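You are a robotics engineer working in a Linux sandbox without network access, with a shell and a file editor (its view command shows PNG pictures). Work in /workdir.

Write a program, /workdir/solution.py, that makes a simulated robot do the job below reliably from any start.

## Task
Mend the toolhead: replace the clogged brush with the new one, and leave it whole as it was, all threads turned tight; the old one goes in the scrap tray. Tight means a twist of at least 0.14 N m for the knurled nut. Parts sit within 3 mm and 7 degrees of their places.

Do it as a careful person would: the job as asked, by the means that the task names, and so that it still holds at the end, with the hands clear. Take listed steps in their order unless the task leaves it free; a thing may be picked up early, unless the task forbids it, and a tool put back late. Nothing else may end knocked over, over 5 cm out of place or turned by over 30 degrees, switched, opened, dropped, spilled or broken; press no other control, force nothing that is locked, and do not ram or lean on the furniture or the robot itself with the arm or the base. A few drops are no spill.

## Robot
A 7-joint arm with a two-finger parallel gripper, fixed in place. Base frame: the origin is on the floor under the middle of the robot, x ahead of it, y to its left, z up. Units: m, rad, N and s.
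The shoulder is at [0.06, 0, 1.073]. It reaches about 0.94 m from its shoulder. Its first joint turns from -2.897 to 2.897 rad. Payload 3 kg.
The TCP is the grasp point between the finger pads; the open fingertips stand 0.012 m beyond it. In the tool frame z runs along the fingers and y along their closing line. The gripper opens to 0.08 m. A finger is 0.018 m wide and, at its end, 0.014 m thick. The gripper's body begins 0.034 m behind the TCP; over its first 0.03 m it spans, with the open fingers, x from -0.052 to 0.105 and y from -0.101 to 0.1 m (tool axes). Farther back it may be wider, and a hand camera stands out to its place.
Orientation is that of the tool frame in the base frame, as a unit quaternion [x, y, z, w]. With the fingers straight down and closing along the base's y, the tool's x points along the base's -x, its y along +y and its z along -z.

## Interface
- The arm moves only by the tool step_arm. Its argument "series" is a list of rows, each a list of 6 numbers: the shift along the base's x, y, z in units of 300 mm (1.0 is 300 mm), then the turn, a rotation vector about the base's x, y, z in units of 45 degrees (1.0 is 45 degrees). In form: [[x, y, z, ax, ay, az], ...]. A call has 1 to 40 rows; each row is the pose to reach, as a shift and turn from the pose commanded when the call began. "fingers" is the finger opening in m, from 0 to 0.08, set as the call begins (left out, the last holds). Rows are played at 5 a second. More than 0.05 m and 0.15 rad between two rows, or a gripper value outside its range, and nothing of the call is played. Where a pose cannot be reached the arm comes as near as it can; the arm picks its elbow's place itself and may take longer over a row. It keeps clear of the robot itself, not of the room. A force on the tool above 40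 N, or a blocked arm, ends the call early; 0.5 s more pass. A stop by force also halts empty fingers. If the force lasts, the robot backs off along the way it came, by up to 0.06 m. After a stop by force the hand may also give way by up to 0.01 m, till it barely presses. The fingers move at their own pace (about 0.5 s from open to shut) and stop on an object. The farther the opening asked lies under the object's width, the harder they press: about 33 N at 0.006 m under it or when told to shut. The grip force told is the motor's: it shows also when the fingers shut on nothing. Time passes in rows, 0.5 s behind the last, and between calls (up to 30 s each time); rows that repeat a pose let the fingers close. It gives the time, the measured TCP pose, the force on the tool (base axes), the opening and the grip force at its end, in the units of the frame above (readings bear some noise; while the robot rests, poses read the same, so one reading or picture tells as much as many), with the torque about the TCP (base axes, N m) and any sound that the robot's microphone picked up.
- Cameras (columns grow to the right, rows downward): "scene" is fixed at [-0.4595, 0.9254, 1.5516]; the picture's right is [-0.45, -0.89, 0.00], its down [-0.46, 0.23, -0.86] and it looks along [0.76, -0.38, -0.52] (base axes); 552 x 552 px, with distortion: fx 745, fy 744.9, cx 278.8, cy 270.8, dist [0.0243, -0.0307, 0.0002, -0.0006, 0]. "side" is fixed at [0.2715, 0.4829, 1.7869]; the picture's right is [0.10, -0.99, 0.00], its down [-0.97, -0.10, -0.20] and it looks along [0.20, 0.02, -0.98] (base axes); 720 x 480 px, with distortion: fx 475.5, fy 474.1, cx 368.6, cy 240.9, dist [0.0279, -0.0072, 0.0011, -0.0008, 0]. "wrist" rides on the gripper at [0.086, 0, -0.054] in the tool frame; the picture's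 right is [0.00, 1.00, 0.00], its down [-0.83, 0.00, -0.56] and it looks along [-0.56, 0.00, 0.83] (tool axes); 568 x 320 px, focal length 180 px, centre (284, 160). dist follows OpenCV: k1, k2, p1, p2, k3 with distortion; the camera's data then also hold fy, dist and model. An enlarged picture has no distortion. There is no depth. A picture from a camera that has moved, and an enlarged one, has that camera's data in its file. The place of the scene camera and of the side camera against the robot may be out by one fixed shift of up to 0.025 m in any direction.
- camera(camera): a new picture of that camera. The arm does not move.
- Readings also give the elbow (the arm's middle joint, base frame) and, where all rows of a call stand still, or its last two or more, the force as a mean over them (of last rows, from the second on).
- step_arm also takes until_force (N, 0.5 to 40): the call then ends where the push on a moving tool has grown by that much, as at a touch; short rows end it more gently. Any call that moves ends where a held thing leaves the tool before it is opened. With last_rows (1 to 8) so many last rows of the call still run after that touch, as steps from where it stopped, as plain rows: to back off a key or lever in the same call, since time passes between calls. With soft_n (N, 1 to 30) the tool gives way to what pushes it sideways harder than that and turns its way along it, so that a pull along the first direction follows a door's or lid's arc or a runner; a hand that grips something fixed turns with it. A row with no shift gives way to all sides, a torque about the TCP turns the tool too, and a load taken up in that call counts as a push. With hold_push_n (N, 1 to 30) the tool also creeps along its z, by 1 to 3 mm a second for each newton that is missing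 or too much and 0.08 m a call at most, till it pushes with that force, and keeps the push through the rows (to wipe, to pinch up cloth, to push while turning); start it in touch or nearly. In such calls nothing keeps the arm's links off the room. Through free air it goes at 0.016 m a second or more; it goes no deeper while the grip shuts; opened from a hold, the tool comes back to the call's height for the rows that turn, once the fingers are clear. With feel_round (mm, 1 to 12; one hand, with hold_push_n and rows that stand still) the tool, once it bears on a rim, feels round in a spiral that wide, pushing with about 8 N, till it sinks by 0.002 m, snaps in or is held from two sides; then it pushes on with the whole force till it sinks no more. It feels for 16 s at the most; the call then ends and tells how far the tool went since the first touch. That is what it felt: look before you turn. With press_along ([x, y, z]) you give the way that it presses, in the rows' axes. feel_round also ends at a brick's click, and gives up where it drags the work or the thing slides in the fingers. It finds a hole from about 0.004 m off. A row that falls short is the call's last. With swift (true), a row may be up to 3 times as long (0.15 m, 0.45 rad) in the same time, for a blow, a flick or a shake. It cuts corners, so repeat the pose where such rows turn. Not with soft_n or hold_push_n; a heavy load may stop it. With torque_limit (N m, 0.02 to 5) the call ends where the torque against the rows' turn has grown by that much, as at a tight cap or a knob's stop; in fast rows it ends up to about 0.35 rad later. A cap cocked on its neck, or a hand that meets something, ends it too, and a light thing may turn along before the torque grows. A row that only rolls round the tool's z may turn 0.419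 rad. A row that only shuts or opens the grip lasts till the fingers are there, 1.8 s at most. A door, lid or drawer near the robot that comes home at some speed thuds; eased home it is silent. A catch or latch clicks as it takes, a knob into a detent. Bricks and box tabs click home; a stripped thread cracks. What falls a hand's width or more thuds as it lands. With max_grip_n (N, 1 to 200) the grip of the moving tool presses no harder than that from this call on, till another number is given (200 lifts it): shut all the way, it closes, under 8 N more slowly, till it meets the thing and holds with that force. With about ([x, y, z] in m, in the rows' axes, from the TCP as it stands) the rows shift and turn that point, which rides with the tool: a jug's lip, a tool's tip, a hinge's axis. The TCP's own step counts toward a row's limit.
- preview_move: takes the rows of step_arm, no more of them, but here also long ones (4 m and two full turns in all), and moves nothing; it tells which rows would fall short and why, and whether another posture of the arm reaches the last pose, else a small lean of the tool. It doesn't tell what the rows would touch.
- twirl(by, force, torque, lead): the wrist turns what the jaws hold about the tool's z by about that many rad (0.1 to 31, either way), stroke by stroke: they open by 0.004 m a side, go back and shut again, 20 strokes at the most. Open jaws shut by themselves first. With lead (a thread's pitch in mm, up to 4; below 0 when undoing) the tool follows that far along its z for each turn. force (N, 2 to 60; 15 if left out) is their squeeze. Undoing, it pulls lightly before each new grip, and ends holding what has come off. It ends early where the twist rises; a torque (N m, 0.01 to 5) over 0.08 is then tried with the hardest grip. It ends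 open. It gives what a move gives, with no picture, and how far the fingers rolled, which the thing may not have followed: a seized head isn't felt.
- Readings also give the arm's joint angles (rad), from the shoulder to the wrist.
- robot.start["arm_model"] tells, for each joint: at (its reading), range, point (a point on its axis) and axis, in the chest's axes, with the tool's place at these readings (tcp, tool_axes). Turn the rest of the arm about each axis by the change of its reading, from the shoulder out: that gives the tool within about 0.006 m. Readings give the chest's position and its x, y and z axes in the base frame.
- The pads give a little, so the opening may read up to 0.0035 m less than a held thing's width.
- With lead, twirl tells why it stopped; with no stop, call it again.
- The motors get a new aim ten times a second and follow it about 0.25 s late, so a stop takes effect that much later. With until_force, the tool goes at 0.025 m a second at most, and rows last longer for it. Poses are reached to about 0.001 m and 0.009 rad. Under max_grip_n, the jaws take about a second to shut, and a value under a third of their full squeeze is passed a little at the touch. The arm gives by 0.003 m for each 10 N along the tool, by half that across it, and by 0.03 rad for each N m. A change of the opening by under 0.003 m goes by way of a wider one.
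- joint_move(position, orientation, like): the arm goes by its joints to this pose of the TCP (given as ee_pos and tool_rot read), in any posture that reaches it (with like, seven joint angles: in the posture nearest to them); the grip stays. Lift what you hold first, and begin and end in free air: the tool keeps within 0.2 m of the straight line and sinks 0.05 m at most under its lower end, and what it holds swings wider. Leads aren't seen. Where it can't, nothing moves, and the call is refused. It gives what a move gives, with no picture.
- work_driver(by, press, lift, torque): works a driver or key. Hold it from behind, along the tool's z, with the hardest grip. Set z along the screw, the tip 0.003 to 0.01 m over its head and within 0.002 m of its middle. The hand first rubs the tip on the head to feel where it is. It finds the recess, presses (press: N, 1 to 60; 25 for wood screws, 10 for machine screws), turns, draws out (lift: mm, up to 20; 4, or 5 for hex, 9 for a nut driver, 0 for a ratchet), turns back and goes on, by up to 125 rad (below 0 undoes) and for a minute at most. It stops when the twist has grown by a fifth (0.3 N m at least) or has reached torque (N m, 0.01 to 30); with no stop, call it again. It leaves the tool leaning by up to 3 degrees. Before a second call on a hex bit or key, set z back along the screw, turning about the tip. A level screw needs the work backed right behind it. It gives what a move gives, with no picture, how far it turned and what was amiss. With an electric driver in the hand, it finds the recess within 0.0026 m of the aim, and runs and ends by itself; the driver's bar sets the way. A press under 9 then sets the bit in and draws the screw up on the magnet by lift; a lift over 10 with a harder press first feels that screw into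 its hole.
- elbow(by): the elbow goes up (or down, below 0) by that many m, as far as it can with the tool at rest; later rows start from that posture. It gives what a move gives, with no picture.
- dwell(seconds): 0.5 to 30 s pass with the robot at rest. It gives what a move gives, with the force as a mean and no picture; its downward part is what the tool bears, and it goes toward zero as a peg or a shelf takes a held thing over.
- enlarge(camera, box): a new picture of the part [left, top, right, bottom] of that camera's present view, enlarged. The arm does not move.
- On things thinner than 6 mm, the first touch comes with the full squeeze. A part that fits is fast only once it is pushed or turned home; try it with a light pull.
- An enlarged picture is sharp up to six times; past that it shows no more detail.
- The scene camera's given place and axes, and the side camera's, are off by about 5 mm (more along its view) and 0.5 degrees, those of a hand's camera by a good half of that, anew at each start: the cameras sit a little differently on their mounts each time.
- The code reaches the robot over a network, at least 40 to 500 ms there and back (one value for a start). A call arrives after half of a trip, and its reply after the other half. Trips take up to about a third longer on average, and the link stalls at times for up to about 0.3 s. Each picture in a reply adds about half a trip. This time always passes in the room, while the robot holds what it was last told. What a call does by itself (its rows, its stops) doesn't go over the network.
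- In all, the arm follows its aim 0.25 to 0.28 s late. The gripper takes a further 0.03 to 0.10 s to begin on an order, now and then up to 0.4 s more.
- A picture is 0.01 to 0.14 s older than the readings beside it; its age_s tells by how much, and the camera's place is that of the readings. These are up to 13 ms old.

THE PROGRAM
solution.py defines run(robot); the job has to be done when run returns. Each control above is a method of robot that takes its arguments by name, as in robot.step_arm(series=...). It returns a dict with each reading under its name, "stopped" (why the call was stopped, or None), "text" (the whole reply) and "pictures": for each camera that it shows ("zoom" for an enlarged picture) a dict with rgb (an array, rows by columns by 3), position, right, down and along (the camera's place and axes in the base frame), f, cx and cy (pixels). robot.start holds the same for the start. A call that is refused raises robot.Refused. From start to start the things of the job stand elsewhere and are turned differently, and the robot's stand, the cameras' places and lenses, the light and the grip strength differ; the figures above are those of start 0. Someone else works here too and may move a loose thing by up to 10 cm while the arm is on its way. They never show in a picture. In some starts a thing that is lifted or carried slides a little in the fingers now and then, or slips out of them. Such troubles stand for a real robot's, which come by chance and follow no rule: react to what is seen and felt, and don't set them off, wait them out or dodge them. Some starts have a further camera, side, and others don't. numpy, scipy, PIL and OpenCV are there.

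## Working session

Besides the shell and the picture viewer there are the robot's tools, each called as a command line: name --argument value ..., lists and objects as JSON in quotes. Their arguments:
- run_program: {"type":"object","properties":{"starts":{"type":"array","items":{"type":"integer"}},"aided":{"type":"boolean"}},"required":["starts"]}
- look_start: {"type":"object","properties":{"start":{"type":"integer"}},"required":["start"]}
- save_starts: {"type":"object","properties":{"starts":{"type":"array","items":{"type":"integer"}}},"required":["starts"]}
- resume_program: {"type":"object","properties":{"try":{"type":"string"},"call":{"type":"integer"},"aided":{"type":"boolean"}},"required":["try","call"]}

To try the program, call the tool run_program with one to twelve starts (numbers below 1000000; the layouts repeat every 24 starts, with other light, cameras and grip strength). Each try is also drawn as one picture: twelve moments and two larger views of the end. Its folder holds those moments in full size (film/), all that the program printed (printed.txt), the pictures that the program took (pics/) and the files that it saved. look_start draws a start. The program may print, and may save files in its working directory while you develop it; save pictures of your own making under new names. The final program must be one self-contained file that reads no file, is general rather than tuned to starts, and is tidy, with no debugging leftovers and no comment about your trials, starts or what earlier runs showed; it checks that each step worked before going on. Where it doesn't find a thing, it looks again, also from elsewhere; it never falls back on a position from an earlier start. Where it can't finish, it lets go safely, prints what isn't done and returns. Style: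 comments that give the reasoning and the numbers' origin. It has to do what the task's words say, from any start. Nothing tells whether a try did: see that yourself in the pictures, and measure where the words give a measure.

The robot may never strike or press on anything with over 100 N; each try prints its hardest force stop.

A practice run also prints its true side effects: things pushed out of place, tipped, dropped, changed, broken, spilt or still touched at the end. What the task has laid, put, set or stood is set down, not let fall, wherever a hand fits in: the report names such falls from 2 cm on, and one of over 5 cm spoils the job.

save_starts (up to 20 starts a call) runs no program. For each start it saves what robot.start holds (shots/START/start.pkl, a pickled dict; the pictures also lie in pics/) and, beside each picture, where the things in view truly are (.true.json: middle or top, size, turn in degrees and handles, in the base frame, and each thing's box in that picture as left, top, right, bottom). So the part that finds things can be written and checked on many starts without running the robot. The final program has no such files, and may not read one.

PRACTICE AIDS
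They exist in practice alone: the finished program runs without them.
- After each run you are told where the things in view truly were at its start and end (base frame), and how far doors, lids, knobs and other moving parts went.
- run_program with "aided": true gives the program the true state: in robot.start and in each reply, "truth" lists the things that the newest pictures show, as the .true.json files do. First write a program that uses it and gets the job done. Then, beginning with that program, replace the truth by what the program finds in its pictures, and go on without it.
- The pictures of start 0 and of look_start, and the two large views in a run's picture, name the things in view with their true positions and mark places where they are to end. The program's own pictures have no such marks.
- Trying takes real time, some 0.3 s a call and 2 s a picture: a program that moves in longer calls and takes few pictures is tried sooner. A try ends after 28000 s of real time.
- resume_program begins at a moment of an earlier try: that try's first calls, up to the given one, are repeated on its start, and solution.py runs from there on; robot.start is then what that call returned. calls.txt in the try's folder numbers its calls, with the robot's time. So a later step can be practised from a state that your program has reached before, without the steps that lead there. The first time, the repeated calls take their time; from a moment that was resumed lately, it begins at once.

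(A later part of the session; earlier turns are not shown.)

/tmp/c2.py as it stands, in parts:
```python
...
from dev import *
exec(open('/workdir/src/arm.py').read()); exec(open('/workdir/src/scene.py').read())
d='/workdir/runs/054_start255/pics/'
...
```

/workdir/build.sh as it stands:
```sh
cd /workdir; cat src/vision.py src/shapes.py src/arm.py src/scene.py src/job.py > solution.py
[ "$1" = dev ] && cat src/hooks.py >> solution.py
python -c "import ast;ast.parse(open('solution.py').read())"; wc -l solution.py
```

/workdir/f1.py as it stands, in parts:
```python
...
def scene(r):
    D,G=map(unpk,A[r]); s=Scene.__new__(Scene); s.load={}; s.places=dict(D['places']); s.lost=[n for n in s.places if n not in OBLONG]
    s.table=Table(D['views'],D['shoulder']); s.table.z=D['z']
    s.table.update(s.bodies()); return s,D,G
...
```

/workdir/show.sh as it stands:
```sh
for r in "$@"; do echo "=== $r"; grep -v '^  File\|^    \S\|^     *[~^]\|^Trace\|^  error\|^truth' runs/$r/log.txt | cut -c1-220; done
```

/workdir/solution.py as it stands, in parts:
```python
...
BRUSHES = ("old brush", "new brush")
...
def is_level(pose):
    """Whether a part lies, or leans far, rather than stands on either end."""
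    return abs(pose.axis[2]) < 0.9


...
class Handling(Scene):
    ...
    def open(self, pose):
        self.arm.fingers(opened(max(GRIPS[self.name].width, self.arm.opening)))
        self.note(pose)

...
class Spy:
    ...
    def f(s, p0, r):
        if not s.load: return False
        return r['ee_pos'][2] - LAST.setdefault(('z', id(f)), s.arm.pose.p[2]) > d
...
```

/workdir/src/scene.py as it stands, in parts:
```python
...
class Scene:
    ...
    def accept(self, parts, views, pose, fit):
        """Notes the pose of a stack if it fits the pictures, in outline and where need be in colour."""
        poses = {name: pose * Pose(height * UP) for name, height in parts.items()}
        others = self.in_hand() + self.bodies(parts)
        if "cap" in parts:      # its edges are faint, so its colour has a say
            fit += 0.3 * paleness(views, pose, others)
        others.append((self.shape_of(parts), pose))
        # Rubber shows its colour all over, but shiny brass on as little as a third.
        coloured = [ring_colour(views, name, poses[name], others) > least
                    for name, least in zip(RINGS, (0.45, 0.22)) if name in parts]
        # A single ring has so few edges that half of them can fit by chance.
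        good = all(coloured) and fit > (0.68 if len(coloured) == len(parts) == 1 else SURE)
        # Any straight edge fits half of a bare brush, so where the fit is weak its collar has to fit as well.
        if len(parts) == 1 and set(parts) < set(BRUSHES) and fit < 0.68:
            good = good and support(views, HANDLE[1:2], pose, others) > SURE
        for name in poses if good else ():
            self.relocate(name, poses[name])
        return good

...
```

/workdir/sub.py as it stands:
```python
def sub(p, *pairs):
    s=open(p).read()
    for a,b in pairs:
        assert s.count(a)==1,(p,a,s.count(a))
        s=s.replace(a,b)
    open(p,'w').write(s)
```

run_program --starts '[255,249,251,259]' --aided true

```text
start 255: the program ran to its end; ended at 832 s after 453 calls; force stops 0; side effects: none; picture: runs/055_start255/film.png
truly, at the start (base frame, m): new brush middle [0.64, 0.248, 0.806], turned -113.0 degrees; knurled nut middle [0.72, 0.05, 0.834], turned -90.0 degrees; storage cap middle [0.72, 0.05, 0.849], turned -90.0 degrees; clogged brush middle [0.72, 0.05, 0.832], turned -90.0 degrees; scrap tray top [0.687, -0.279, 0.744], turned -112.0 degrees; brush block middle [0.653, 0.28, 0.766], turned -113.0 degrees; toolhead body middle [0.72, 0.05, 0.783], turned -90.0 degrees
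truly, at the end (base frame, m): new brush middle [0.721, 0.051, 0.832], turned -113.0 degrees; knurled nut middle [0.72, 0.051, 0.834], turned -45.0 degrees; storage cap middle [0.72, 0.051, 0.849], turned -107.0 degrees; clogged brush middle [0.677, -0.278, 0.752], turned 168.0 degrees; scrap tray top [0.687, -0.279, 0.744], turned -112.0 degrees; scrap tray middle [0.687, -0.279, 0.755], turned -112.0 degrees; toolhead body middle [0.72, 0.051, 0.783], turned -90.0 degrees
END | Trouble: a part slipped from the fingers | Trouble: the new brush is not where it was put | The toolhead is mended, and the old brush is in the tray.

start 249: the program ran to its end; ended at 912 s after 448 calls; force stops 0; side effects: none; picture: runs/055_start249/film.png
truly, at the start (base frame, m): new brush middle [0.365, 0.582, 0.806], turned -49.0 degrees; knurled nut middle [0.509, 0.438, 0.834], turned -45.0 degrees; storage cap middle [0.509, 0.438, 0.849], turned -45.0 degrees; clogged brush middle [0.509, 0.438, 0.832], turned -45.0 degrees; scrap tray top [0.738, 0.173, 0.744], turned -10.0 degrees; brush block middle [0.342, 0.609, 0.766], turned -49.0 degrees
truly, at the end (base frame, m): new brush middle [0.51, 0.439, 0.832], turned -39.0 degrees; knurled nut middle [0.509, 0.439, 0.834], turned -29.0 degrees; storage cap middle [0.509, 0.439, 0.849], turned -55.0 degrees; clogged brush middle [0.734, 0.175, 0.752], turned 88.0 degrees; scrap tray top [0.738, 0.173, 0.744], turned -10.0 degrees; scrap tray middle [0.738, 0.173, 0.755], turned -10.0 degrees; toolhead body middle [0.509, 0.439, 0.783], turned -45.0 degrees; leaflet middle [0.768, 0.51, 0.873], turned -45.0 degrees
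END | Trouble: a part slipped from the fingers | The toolhead is mended, and the old brush is in the tray.

start 251: the program ran to its end; ended at 603 s after 242 calls; force stops 0; side effects: pen sleeve on the floor; picture: runs/055_start251/film.png
truly, at the start (base frame, m): new brush middle [0.449, 0.602, 0.806], turned -64.0 degrees; knurled nut middle [0.544, 0.544, 0.834], turned -45.0 degrees; storage cap middle [0.544, 0.544, 0.849], turned -45.0 degrees; clogged brush middle [0.544, 0.544, 0.832], turned -45.0 degrees; scrap tray top [0.793, 0.338, 0.744], turned -32.0 degrees
truly, at the end (base frame, m): new brush middle [0.449, 0.602, 0.806], turned -64.0 degrees; rubber buffer middle [0.545, 0.544, 0.834], turned -40.0 degrees; knurled nut middle [0.625, 0.429, 0.762], turned 138.0 degrees; storage cap middle [0.255, 0.745, 0.794], turned -57.0 degrees; clogged brush middle [0.545, 0.544, 0.832], turned -42.0 degrees; scrap tray top [0.793, 0.338, 0.744], turned -32.0 degrees; toolhead body middle [0.544, 0.545, 0.783], turned -45.0 degrees; brush block middle [0.434, 0.634, 0.766], turned -64.0 degrees; leaflet middle [0.749, 0.789, 0.873], turned -32.0 degrees; scrap tray middle [0.793, 0.338, 0.755], turned -32.0 degrees
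END | Trouble: a part slipped from the fingers | Trouble: a part slipped from the fingers | Stopping: the sleeve is nowhere to be seen | Not done: the old brush is not in the tray; the new brush is not fitted; the buffer is not

start 259: the program ran to its end; ended at 1114 s after 581 calls; force stops 0; side effects: none; picture: runs/055_start259/film.png
truly, at the start (base frame, m): new brush middle [0.314, 0.57, 0.806], turned -43.0 degrees; knurled nut middle [0.438, 0.509, 0.834], turned -45.0 degrees; storage cap middle [0.438, 0.509, 0.849], turned -45.0 degrees; clogged brush middle [0.438, 0.509, 0.832], turned -45.0 degrees; scrap tray top [0.713, 0.325, 0.744], turned -30.0 degrees; brush block middle [0.288, 0.594, 0.766], turned -43.0 degrees; toolhead body middle [0.438, 0.509, 0.783], turned -45.0 degrees
truly, at the end (base frame, m): new brush middle [0.439, 0.509, 0.832], turned -44.0 degrees; knurled nut middle [0.438, 0.508, 0.834], turned -23.0 degrees; storage cap middle [0.438, 0.508, 0.849], turned -54.0 degrees; clogged brush middle [0.71, 0.327, 0.752], turned 61.0 degrees; scrap tray top [0.714, 0.324, 0.744], turned -30.0 degrees; scrap tray middle [0.714, 0.324, 0.755], turned -30.0 degrees; toolhead body middle [0.438, 0.508, 0.783], turned -45.0 degrees
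END | Trouble: a part slipped from the fingers | Trouble: the buffer is not where it was put | Trouble: a part slipped from the fingers | The toolhead is mended, and the old brush is in the tray.
```

```bash
cd /workdir; bash show.sh 055_start251 | grep -v 'TOUCH\|best cost\|elbow' | sed -n '/== take buffer/,$p' | cut -c1-160 | head -42; echo; bash show.sh 055_start255 | grep -v 'TOUCH\|best cost\|elbow' | sed -n '/== take new brush/,/== take nut/p' | cut -c1-160
```

```text
== take buffer call 142 t 337 real 560 cpu 27 
  #147 at [0.5442 0.5446 0.8396] yaw -47 (rel -95) tilt 50 slack 0.064
  #148 measure buffer ok sup 0.95 [0.8  0.54] d=[ 0.1 -0.9  0. ] err [ 0.3 -0.3 -0.5] tilt 0/0
  #156 shut ['buffer', 'sleeve'] w 0.0206 [-0.0095 -0.      0.0078] [ 0.76  0.   -0.65]
   #157 INJECTED DROP at [0.5442, 0.5438, 0.8637]
Trouble: a part slipped from the fingers
   #160 dwell p=[0.5445, 0.5439, 0.8648] w=0.0171/31.8 F=[-0.19, 0.36, 2.61]  
== park buffer call 161 t 377 real 608 cpu 28 lost ['buffer', 'sleeve']
Trouble: a part slipped from the fingers
   #163 dwell p=[0.5446, 0.5439, 0.9378] w=0.0000/22.0 F=[-0.06, -0.03, -0.29]  
   #164 step_arm p=[0.5446, 0.5438, 0.9378] w=0.0446/0.0 F=[-0.17, -0.15, 0.01]  {'heard': 'thud'}
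== find sleeve call 165 t 386 real 623 cpu 31 lost ['buffer', 'sleeve']
  #172 on_posts sleeve [([0.544, 0.545, 0.833], 'err [-674.8  -49.4  827.5] tilt 0/180'), ([0.448, 0.603, 0.807], 'err [-770.5    8.5  801.5] tilt 0/180')]
  #178 locate sleeve NO sup 0.91 [0.] d=[   0.2   -0.5 -109.6] err [-674.1  -50.7  827.8] tilt 1/180
  #183 on_floor sleeve r=0.200 []
  #189 on_posts sleeve [([0.544, 0.545, 0.833], 'err [-674.8  -49.4  827.5] tilt 0/180')]
  #194 locate sleeve NO sup 0.91 [0.] d=[   0.4   -0.7 -109.6] err [-673.9  -50.8  827.8] tilt 2/180
  #194 on_floor sleeve r=0.420 []
  #198 on_posts sleeve [([0.544, 0.545, 0.835], 'err [-674.8  -49.4  829.5] tilt 0/180'), ([0.448, 0.603, 0.807], 'err [-770.5    8.5  801.5] tilt 0/180')]
  #204 locate sleeve NO sup 0.92 [0.] d=[   0.    -0.1 -109.7] err [-674.3  -50.4  827.7] tilt 0/180
  #209 on_floor sleeve r=0.200 []
  #214 on_posts sleeve [([0.544, 0.545, 0.835], 'err [-674.8  -49.4  829.5] tilt 0/180')]
  #220 locate sleeve NO sup 0.92 [0.] d=[  -0.    -0.3 -109.4] err [-674.3  -50.5  827.9] tilt 1/180
  #220 on_floor sleeve r=0.420 []
  #224 on_posts sleeve [([0.544, 0.545, 0.833], 'err [-674.8  -49.4  827.5] tilt 0/180')]
  #228 locate sleeve NO sup 0.92 [0.] d=[   0.2   -0.4 -109.7] err [-674.2  -50.6  827.6] tilt 1/180
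  #228 on_floor sleeve r=0.200 []
  #235 on_posts sleeve [([0.544, 0.545, 0.833], 'err [-674.8  -49.4  827.5] tilt 0/180')]
  #240 locate sleeve NO sup 0.97 [0.] d=[  -0.1    0.1 -109.7] err [-674.3  -50.2  827.7] tilt 0/180
  #240 on_floor sleeve r=0.420 []
<run_path>.Hopeless: the sleeve is nowhere to be seen
Stopping: the sleeve is nowhere to be seen
Not done: the old brush is not in the tray; the new brush is not fitted; the buffer is not fitted; the sleeve is not fitted; the nut is not fitted; the cap is n
real 793.1205010414124

== take new brush call 243 t 453 real 751 cpu 42 
  #245 at [0.6398 0.2489 0.8427] yaw 18 (rel -5) tilt 0 slack 0.172
  #246 measure new brush ok sup 0.88 [0.83 0.95] d=[ 2.9  1.1 -0. ] err [ 1.7  1.  -0.8] tilt 0/0
  #259 shut ['new brush', 'buffer', 'sleeve'] w 0.0065 [-0.0012  0.      0.0995] [ 0.01  0.   -1.  ]
   #260 INJECTED DROP at [0.641, 0.2499, 0.8656]
Trouble: a part slipped from the fingers
   #263 dwell p=[0.6411, 0.2499, 0.8656] w=0.0051/31.5 F=[-0.09, -0.07, 0.42]  
   #266 dwell p=[0.6413, 0.249, 0.8758] w=0.0051/31.8 F=[0.02, 0.0, -0.2]  
== brush_in call 272 t 498 real 800 cpu 44 lost ['new brush', 'buffer', 'sleeve']
  #274 at [0.7201 0.0506 0.8693] yaw 19 (rel 15) tilt 0 slack 0.140
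  #275 held new brush sup 0.59 dfoot=[ 4.7 -0.1 12.5] swing 0.012 side 0.000 err [-3.3 -0.5  9. ] tilt 1/0
  #281 held new brush sup 0.79 dfoot=[-3.6 -0.   7.7] swing -0.019 side 0.000 err [1.4 1.1 0.1] tilt 1/1
  #293 lowered new brush off [ 0.3 -0.1  2.1]
  #296 measure new brush NO sup 0.68  d=[-0.5  0.5  0. ] err [ 1.2  0.3 -0.7] tilt 0/0
Trouble: the new brush is not where it was put
== find new brush call 300 t 531 real 849 cpu 48 lost ['new brush', 'buffer', 'sleeve']
  #304 on_posts new brush [([0.721, 0.051, 0.833], 'err [ 1.7 -0.2  1.3] tilt 0/0'), ([0.641, 0.248, 0.805], 'err [-78.  197.3 -26.8] tilt 0/0')]
  #309 locate new brush ok sup 0.72 [0.81 0.61] d=[-0.7  0.4  0.8] err [ 0.9 -0.3  0.1] tilt 1/0
== take nut call 309 t 552 real 869 cpu 52 
```

```bash
cd /workdir && cat > /tmp/e6.py <<'E'
from sub import sub
sub('src/scene.py',('''        # Any straight edge fits half of a bare brush, so where the fit is weak its collar has to fit as well.
        if len(parts) == 1 and set(parts) < set(BRUSHES) and fit < 0.68:
''','''        # Any straight edge fits half of a bare brush that lies, so where the fit is weak its collar has to fit as well.
        if set(parts) < set(BRUSHES) and is_level(pose) and fit < 0.68:
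'''))
E
PYTHONPATH=. python /tmp/e6.py && python /tmp/c2.py | tail -4 | cut -c1-160; bash build.sh && awk 'length>120' solution.py | wc -l; grep -n -i -c 'DEV HOOKS\|debug\|trial\|TODO\|pickle\|truth' solution.py; python -c "import solution; print(solution.run)"; cp solution.py old/solution_056.py; cp -r src old/src_v2l
```

```text
(402, 404) 1 [ 0.6414 -0.24    0.7579] 0.52 0.37 False
(402, 404) 3 [ 0.639  -0.2327  0.754 ] 0.35 0.32 False
(402, 404) 1 [ 0.6342 -0.2683  0.7495] 0.56 0.43 False
(402, 404) 3 [ 0.629  -0.2585  0.7533] 0.4 0.35 False
2081 solution.py
0
0
<function run at 0x7f314193ec00>
```

run_program --starts '[261,262,263,264,265,266,267,268,269,270,271,272]'

```text
start 261: the program ran to its end; ended at 754 s after 387 calls; force stops 0; side effects: none; picture: runs/056_start261/film.png
truly, at the start (base frame, m): new brush middle [0.456, 0.651, 0.806], turned -35.0 degrees; knurled nut middle [0.474, 0.544, 0.834], turned -45.0 degrees; storage cap middle [0.474, 0.544, 0.849], turned -45.0 degrees; clogged brush middle [0.474, 0.544, 0.832], turned -45.0 degrees; scrap tray top [0.697, 0.371, 0.744], turned -33.0 degrees; scrap tray middle [0.697, 0.371, 0.755], turned -33.0 degrees; toolhead body middle [0.474, 0.544, 0.783], turned -45.0 degrees
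truly, at the end (base frame, m): new brush middle [0.474, 0.544, 0.832], turned -31.0 degrees; knurled nut middle [0.473, 0.544, 0.834], turned -7.0 degrees; storage cap middle [0.473, 0.544, 0.849], turned -65.0 degrees; clogged brush middle [0.694, 0.373, 0.752], turned 46.0 degrees; scrap tray top [0.698, 0.372, 0.744], turned -33.0 degrees; scrap tray middle [0.698, 0.372, 0.755], turned -33.0 degrees; toolhead body middle [0.473, 0.544, 0.783], turned -44.0 degrees; leaflet middle [0.768, 0.68, 0.873], turned -24.0 degrees; brush block middle [0.427, 0.671, 0.766], turned -35.0 degrees
The toolhead is mended, and the old brush is in the tray.

start 262: the program ran to its end; ended at 839 s after 448 calls; force stops 0; side effects: none; picture: runs/056_start262/film.png
truly, at the start (base frame, m): new brush middle [0.314, 0.578, 0.806], turned -11.0 degrees; knurled nut middle [0.438, 0.509, 0.834], turned -45.0 degrees; storage cap middle [0.438, 0.509, 0.849], turned -45.0 degrees; clogged brush middle [0.438, 0.509, 0.832], turned -45.0 degrees; scrap tray top [0.66, 0.311, 0.744], turned -34.0 degrees; brush block middle [0.28, 0.585, 0.766], turned -11.0 degrees
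truly, at the end (base frame, m): new brush middle [0.44, 0.51, 0.832], turned -36.0 degrees; knurled nut middle [0.438, 0.509, 0.834], turned 4.0 degrees; storage cap middle [0.438, 0.509, 0.849], turned -55.0 degrees; clogged brush middle [0.658, 0.316, 0.752], turned 80.0 degrees; scrap tray top [0.66, 0.311, 0.744], turned -34.0 degrees; scrap tray middle [0.66, 0.311, 0.755], turned -34.0 degrees; toolhead body middle [0.438, 0.509, 0.783], turned -45.0 degrees; leaflet middle [0.588, 0.677, 0.873], turned -47.0 degrees
Trouble: a part slipped from the fingers
The toolhead is mended, and the old brush is in the tray.

start 263: the program ran to its end; ended at 796 s after 433 calls; force stops 0; side effects: none; picture: runs/056_start263/film.png
truly, at the start (base frame, m): new brush middle [0.297, 0.706, 0.806], turned -46.0 degrees; knurled nut middle [0.438, 0.651, 0.834], turned -45.0 degrees; storage cap middle [0.438, 0.651, 0.849], turned -45.0 degrees; clogged brush middle [0.438, 0.651, 0.832], turned -45.0 degrees; scrap tray top [0.653, 0.494, 0.744], turned -33.0 degrees; brush block middle [0.273, 0.732, 0.766], turned -46.0 degrees; toolhead body middle [0.438, 0.651, 0.783], turned -45.0 degrees
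truly, at the end (base frame, m): new brush middle [0.437, 0.65, 0.832], turned -54.0 degrees; knurled nut middle [0.439, 0.65, 0.834], turned -2.0 degrees; storage cap middle [0.439, 0.65, 0.849], turned -66.0 degrees; clogged brush middle [0.655, 0.502, 0.752], turned 61.0 degrees; scrap tray top [0.652, 0.492, 0.744], turned -34.0 degrees; scrap tray middle [0.652, 0.492, 0.755], turned -34.0 degrees; toolhead body middle [0.439, 0.65, 0.783], turned -45.0 degrees
The toolhead is mended, and the old brush is in the tray.

start 264: the program ran to its end; ended at 806 s after 441 calls; force stops 0; side effects: none; picture: runs/056_start264/film.png
truly, at the start (base frame, m): new brush middle [0.364, 0.485, 0.806], turned -29.0 degrees; knurled nut middle [0.474, 0.474, 0.834], turned -45.0 degrees; storage cap middle [0.474, 0.474, 0.849], turned -45.0 degrees; clogged brush middle [0.474, 0.474, 0.832], turned -45.0 degrees; scrap tray top [0.754, 0.394, 0.744], turned -15.0 degrees
truly, at the end (base frame, m): new brush middle [0.473, 0.473, 0.832], turned -6.0 degrees; knurled nut middle [0.474, 0.473, 0.834], turned -11.0 degrees; storage cap middle [0.474, 0.473, 0.849], turned -54.0 degrees; clogged brush middle [0.752, 0.381, 0.752], turned -97.0 degrees; scrap tray top [0.755, 0.395, 0.744], turned -15.0 degrees; scrap tray middle [0.755, 0.395, 0.755], turned -15.0 degrees; toolhead body middle [0.474, 0.473, 0.783], turned -45.0 degrees; leaflet middle [0.563, 0.721, 0.873], turned -54.0 degrees; brush block middle [0.333, 0.502, 0.766], turned -29.0 degrees
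Trouble: the old brush is not where it was put
The toolhead is mended, and the old brush is in the tray.

start 265: the program ran to its end; ended at 756 s after 412 calls; force stops 0; side effects: none; picture: runs/056_start265/film.png
truly, at the start (base frame, m): new brush middle [0.297, 0.768, 0.806], turned -56.0 degrees; knurled nut middle [0.474, 0.615, 0.834], turned -45.0 degrees; storage cap middle [0.474, 0.615, 0.849], turned -45.0 degrees; clogged brush middle [0.474, 0.615, 0.832], turned -45.0 degrees; scrap tray top [0.695, 0.425, 0.744], turned -37.0 degrees; toolhead body middle [0.474, 0.615, 0.783], turned -45.0 degrees
truly, at the end (base frame, m): new brush middle [0.473, 0.615, 0.832], turned -52.0 degrees; knurled nut middle [0.474, 0.616, 0.834], turned -6.0 degrees; storage cap middle [0.474, 0.616, 0.849], turned -76.0 degrees; clogged brush middle [0.69, 0.427, 0.752], turned 154.0 degrees; scrap tray top [0.696, 0.426, 0.744], turned -37.0 degrees; scrap tray middle [0.696, 0.426, 0.755], turned -37.0 degrees; toolhead body middle [0.474, 0.616, 0.783], turned -45.0 degrees
The toolhead is mended, and the old brush is in the tray.

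start 266: the program ran to its end; ended at 791 s after 403 calls; force stops 0; side effects: none; picture: runs/056_start266/film.png
truly, at the start (base frame, m): new brush middle [0.406, 0.696, 0.806], turned -13.0 degrees; knurled nut middle [0.438, 0.509, 0.834], turned -45.0 degrees; storage cap middle [0.438, 0.509, 0.849], turned -45.0 degrees; clogged brush middle [0.438, 0.509, 0.832], turned -45.0 degrees; scrap tray top [0.559, 0.382, 0.744], turned -18.0 degrees
truly, at the end (base frame, m): new brush middle [0.439, 0.511, 0.832], turned -30.0 degrees; knurled nut middle [0.438, 0.509, 0.834], turned -28.0 degrees; storage cap middle [0.438, 0.509, 0.849], turned -64.0 degrees; clogged brush middle [0.555, 0.38, 0.752], turned 110.0 degrees; scrap tray top [0.56, 0.378, 0.744], turned -17.0 degrees; scrap tray middle [0.56, 0.378, 0.755], turned -17.0 degrees; toolhead body middle [0.438, 0.509, 0.783], turned -46.0 degrees; brush block middle [0.372, 0.705, 0.766], turned -13.0 degrees
The toolhead is mended, and the old brush is in the tray.

start 267: the program ran to its end; ended at 730 s after 415 calls; force stops 0; side effects: none; picture: runs/056_start267/film.png
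truly, at the start (base frame, m): new brush middle [0.47, 0.591, 0.806], turned -57.0 degrees; knurled nut middle [0.474, 0.474, 0.834], turned -45.0 degrees; storage cap middle [0.474, 0.474, 0.849], turned -45.0 degrees; clogged brush middle [0.474, 0.474, 0.832], turned -45.0 degrees; scrap tray top [0.544, 0.29, 0.744], turned -23.0 degrees; toolhead body middle [0.474, 0.474, 0.783], turned -45.0 degrees; scrap tray middle [0.544, 0.29, 0.755], turned -23.0 degrees
truly, at the end (base frame, m): new brush middle [0.474, 0.472, 0.832], turned -67.0 degrees; knurled nut middle [0.474, 0.474, 0.834], turned -40.0 degrees; storage cap middle [0.474, 0.474, 0.849], turned -54.0 degrees; clogged brush middle [0.54, 0.289, 0.752], turned 78.0 degrees; scrap tray top [0.544, 0.29, 0.744], turned -23.0 degrees; scrap tray middle [0.544, 0.29, 0.755], turned -23.0 degrees; toolhead body middle [0.474, 0.474, 0.783], turned -44.0 degrees; brush block middle [0.451, 0.62, 0.766], turned -57.0 degrees
The toolhead is mended, and the old brush is in the tray.

start 268: the program ran to its end; ended at 868 s after 444 calls; force stops 0; side effects: none; picture: runs/056_start268/film.png
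truly, at the start (base frame, m): new brush middle [0.453, 0.61, 0.806], turned -50.0 degrees; knurled nut middle [0.58, 0.58, 0.834], turned -45.0 degrees; storage cap middle [0.58, 0.58, 0.849], turned -45.0 degrees; clogged brush middle [0.58, 0.58, 0.832], turned -45.0 degrees; scrap tray top [0.776, 0.434, 0.744], turned -17.0 degrees
truly, at the end (base frame, m): new brush middle [0.58, 0.58, 0.832], turned -17.0 degrees; knurled nut middle [0.58, 0.58, 0.834], turned -10.0 degrees; storage cap middle [0.58, 0.58, 0.849], turned -25.0 degrees; clogged brush middle [0.771, 0.431, 0.752], turned 90.0 degrees; scrap tray top [0.777, 0.434, 0.744], turned -17.0 degrees; scrap tray middle [0.777, 0.434, 0.755], turned -17.0 degrees; toolhead body middle [0.58, 0.58, 0.783], turned -44.0 degrees; brush block middle [0.431, 0.637, 0.766], turned -49.0 degrees
The toolhead is mended, and the old brush is in the tray.

start 269: the program ran to its end; ended at 760 s after 399 calls; force stops 0; side effects: none; picture: runs/056_start269/film.png
truly, at the start (base frame, m): new brush middle [0.434, 0.784, 0.806], turned -40.0 degrees; knurled nut middle [0.509, 0.58, 0.834], turned -45.0 degrees; storage cap middle [0.509, 0.58, 0.849], turned -45.0 degrees; clogged brush middle [0.509, 0.58, 0.832], turned -45.0 degrees; scrap tray top [0.703, 0.353, 0.744], turned -22.0 degrees
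truly, at the end (base frame, m): new brush middle [0.508, 0.581, 0.832], turned -45.0 degrees; knurled nut middle [0.509, 0.58, 0.834], turned -76.0 degrees; storage cap middle [0.509, 0.58, 0.849], turned -55.0 degrees; clogged brush middle [0.701, 0.357, 0.752], turned 60.0 degrees; scrap tray top [0.704, 0.353, 0.744], turned -22.0 degrees; scrap tray middle [0.704, 0.353, 0.755], turned -22.0 degrees; toolhead body middle [0.509, 0.58, 0.783], turned -45.0 degrees; leaflet middle [0.726, 0.662, 0.873], turned -46.0 degrees
The toolhead is mended, and the old brush is in the tray.

start 270: the program ran to its end; ended at 981 s after 485 calls; force stops 0; side effects: none; picture: runs/056_start270/film.png
truly, at the start (base frame, m): new brush middle [0.396, 0.672, 0.806], turned -34.0 degrees; knurled nut middle [0.544, 0.615, 0.834], turned -45.0 degrees; storage cap middle [0.544, 0.615, 0.849], turned -45.0 degrees; clogged brush middle [0.544, 0.615, 0.832], turned -45.0 degrees; scrap tray top [0.62, 0.39, 0.744], turned -57.0 degrees
truly, at the end (base frame, m): new brush middle [0.544, 0.615, 0.832], turned -21.0 degrees; knurled nut middle [0.545, 0.616, 0.834], turned 9.0 degrees; storage cap middle [0.545, 0.616, 0.849], turned -34.0 degrees; clogged brush middle [0.612, 0.384, 0.752], turned -160.0 degrees; scrap tray top [0.619, 0.388, 0.744], turned -58.0 degrees; scrap tray middle [0.619, 0.388, 0.755], turned -58.0 degrees; toolhead body middle [0.545, 0.616, 0.783], turned -45.0 degrees; brush block middle [0.367, 0.691, 0.766], turned -34.0 degrees
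Trouble: the fingers missed the nut
The toolhead is mended, and the old brush is in the tray.

start 271: the program ran to its end; ended at 756 s after 418 calls; force stops 0; side effects: none; picture: runs/056_start271/film.png
truly, at the start (base frame, m): new brush middle [0.579, 0.628, 0.806], turned -23.0 degrees; knurled nut middle [0.58, 0.509, 0.834], turned -45.0 degrees; storage cap middle [0.58, 0.509, 0.849], turned -45.0 degrees; clogged brush middle [0.58, 0.509, 0.832], turned -45.0 degrees; scrap tray top [0.743, 0.33, 0.744], turned -34.0 degrees; toolhead body middle [0.58, 0.509, 0.783], turned -45.0 degrees
truly, at the end (base frame, m): new brush middle [0.581, 0.509, 0.832], turned -15.0 degrees; knurled nut middle [0.58, 0.509, 0.834], turned -15.0 degrees; storage cap middle [0.58, 0.509, 0.849], turned -65.0 degrees; clogged brush middle [0.742, 0.333, 0.752], turned 46.0 degrees; scrap tray top [0.745, 0.33, 0.744], turned -34.0 degrees; scrap tray middle [0.745, 0.33, 0.755], turned -34.0 degrees; toolhead body middle [0.58, 0.509, 0.783], turned -45.0 degrees; brush block middle [0.547, 0.642, 0.766], turned -23.0 degrees; leaflet middle [0.757, 0.709, 0.873], turned -45.0 degrees
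The toolhead is mended, and the old brush is in the tray.

start 272: the program ran to its end; ended at 750 s after 417 calls; force stops 0; side effects: none; picture: runs/056_start272/film.png
truly, at the start (base frame, m): new brush middle [0.447, 0.751, 0.806], turned -40.0 degrees; knurled nut middle [0.474, 0.474, 0.834], turned -45.0 degrees; storage cap middle [0.474, 0.474, 0.849], turned -45.0 degrees; clogged brush middle [0.474, 0.474, 0.832], turned -45.0 degrees; scrap tray top [0.634, 0.337, 0.744], turned -64.0 degrees
truly, at the end (base frame, m): new brush middle [0.472, 0.473, 0.832], turned -39.0 degrees; knurled nut middle [0.474, 0.473, 0.834], turned -7.0 degrees; storage cap middle [0.474, 0.473, 0.849], turned -53.0 degrees; clogged brush middle [0.631, 0.342, 0.752], turned 36.0 degrees; scrap tray top [0.635, 0.337, 0.744], turned -64.0 degrees; scrap tray middle [0.635, 0.337, 0.755], turned -64.0 degrees; toolhead body middle [0.474, 0.473, 0.783], turned -45.0 degrees; leaflet middle [0.762, 0.624, 0.873], turned -49.0 degrees
The toolhead is mended, and the old brush is in the tray.
```

```bash
cd /workdir; cmp solution.py runs/056_start272/solution.py && echo same && cat > /tmp/z.py <<'E'
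import os,cv2,json,numpy as np
def pics(s):
    d=f'runs/056_start{s}/'; calls=[l.split() for l in open(d+'calls.txt')]
    fs=sorted([f for f in os.listdir(d+'pics') if f.endswith('png') and not f.startswith('000')],key=lambda f:int(f.split('_')[0]))
    ns=[int(c[0]) for c in calls if c[3] in('camera','enlarge')]
    return d+'pics/',fs,ns,calls
def tile(p,t,size):
    im=cv2.resize(cv2.imread(p),size); cv2.putText(im,t,(3,16),0,.55,(255,255,255),1,cv2.LINE_AA); return im
rows=[]
for s in (262,264,270):
    d,fs,ns,calls=pics(s); e=[int(c[0]) for c in calls if c[3]=='elbow'][0]; k=np.searchsorted(ns,e)
    rows.append(np.hstack([tile(d+f,f'{s} {f}',(400,225)) for f in (fs[k-2],fs[k-1],fs[k],fs[k+2])]))
cv2.imwrite('/tmp/v/a.png',np.vstack(rows))
ts=[]
for s in range(261,273):
    d,fs,ns,calls=pics(s); t=[int(c[0]) for c in calls if c[3]=='twirl'][0]; k=np.searchsorted(ns,t)
    # last run of three zooms before the nut is fetched: held, held, then the brush in the toolhead
    j=max(i for i in range(2,k) if all('zoom' in f for f in fs[i-2:i+1]) and (lambda im:((im[...,0]>1.8*im[...,1])&(im[...,0]>70)).mean()<.01)(cv2.imread(d+fs[i]).astype(float)))
    ts.append(tile(d+fs[j],f'{s} {fs[j]}',(400,225)))
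cv2.imwrite('/tmp/v/b.png',np.vstack([np.hstack(ts[i:i+4]) for i in range(0,12,4)]))
E
python /tmp/z.py
```

```text
same
```

View /tmp/v/a.png

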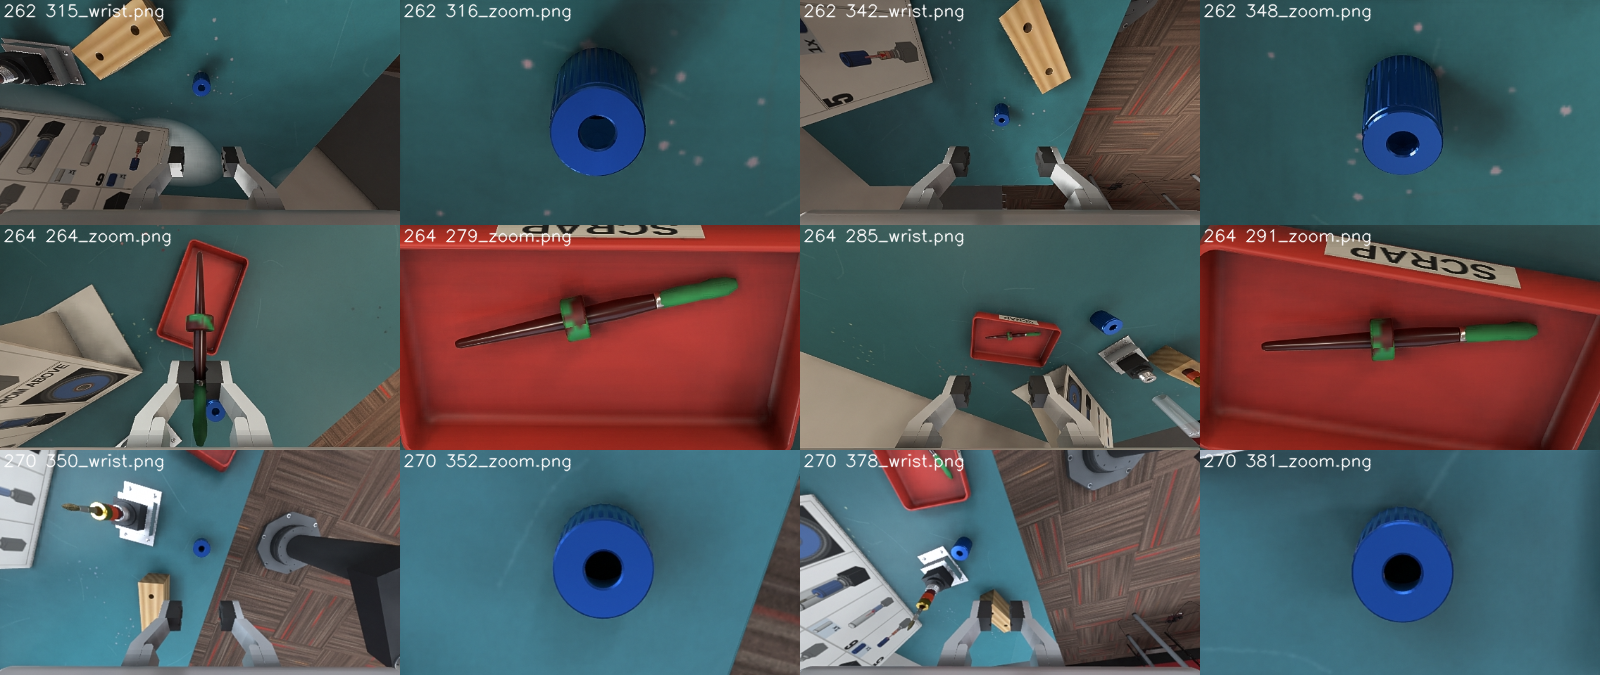

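View /tmp/v/b.png

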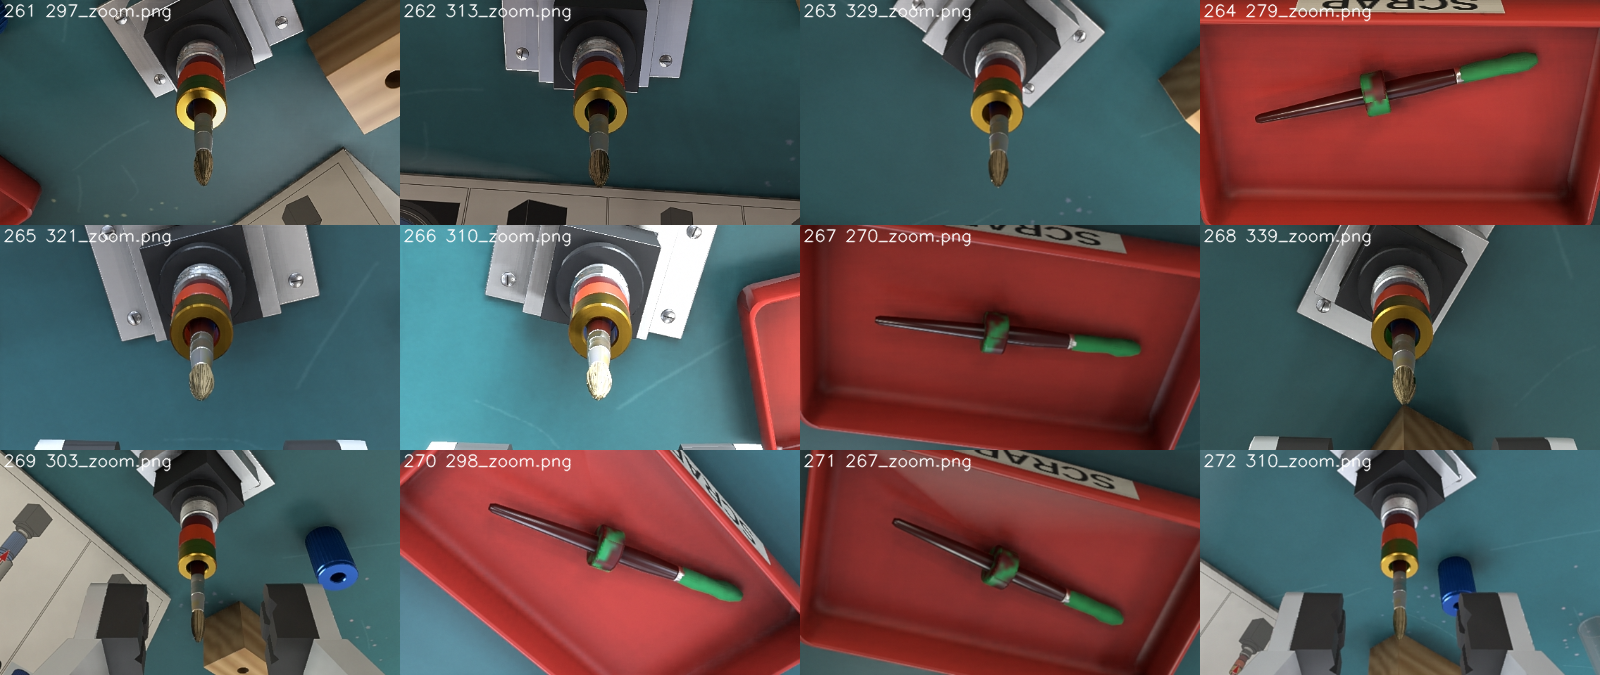

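```bash
cd /workdir && cat >> /tmp/z.py <<'E'
rows=[]
for s,n in ((264,279),(267,270),(270,298),(271,267)):
    d,fs,ns,calls=pics(s); t=[int(c[0]) for c in calls if c[3]=='twirl'][0]; k=np.searchsorted(ns,t)
    j=max(i for i in range(fs.index(f'{n}_zoom.png')+3,k-4) if all('zoom' in f for f in fs[i-2:i+1]))
    rows.append(tile(d+fs[j],f'{s} {fs[j]}',(400,225)))
cv2.imwrite('/tmp/v/b.png',np.hstack(rows))
E
python /tmp/z.py; cmp solution.py old/solution_056.py
```

```text
(no output)
```

View /tmp/v/b.png

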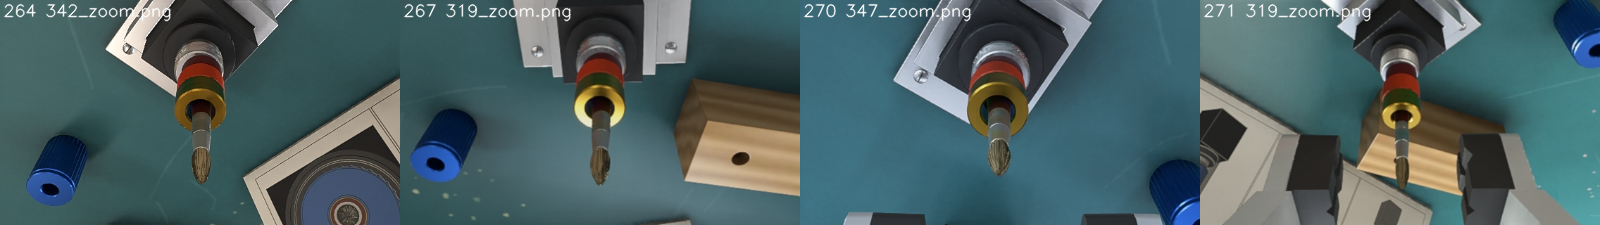

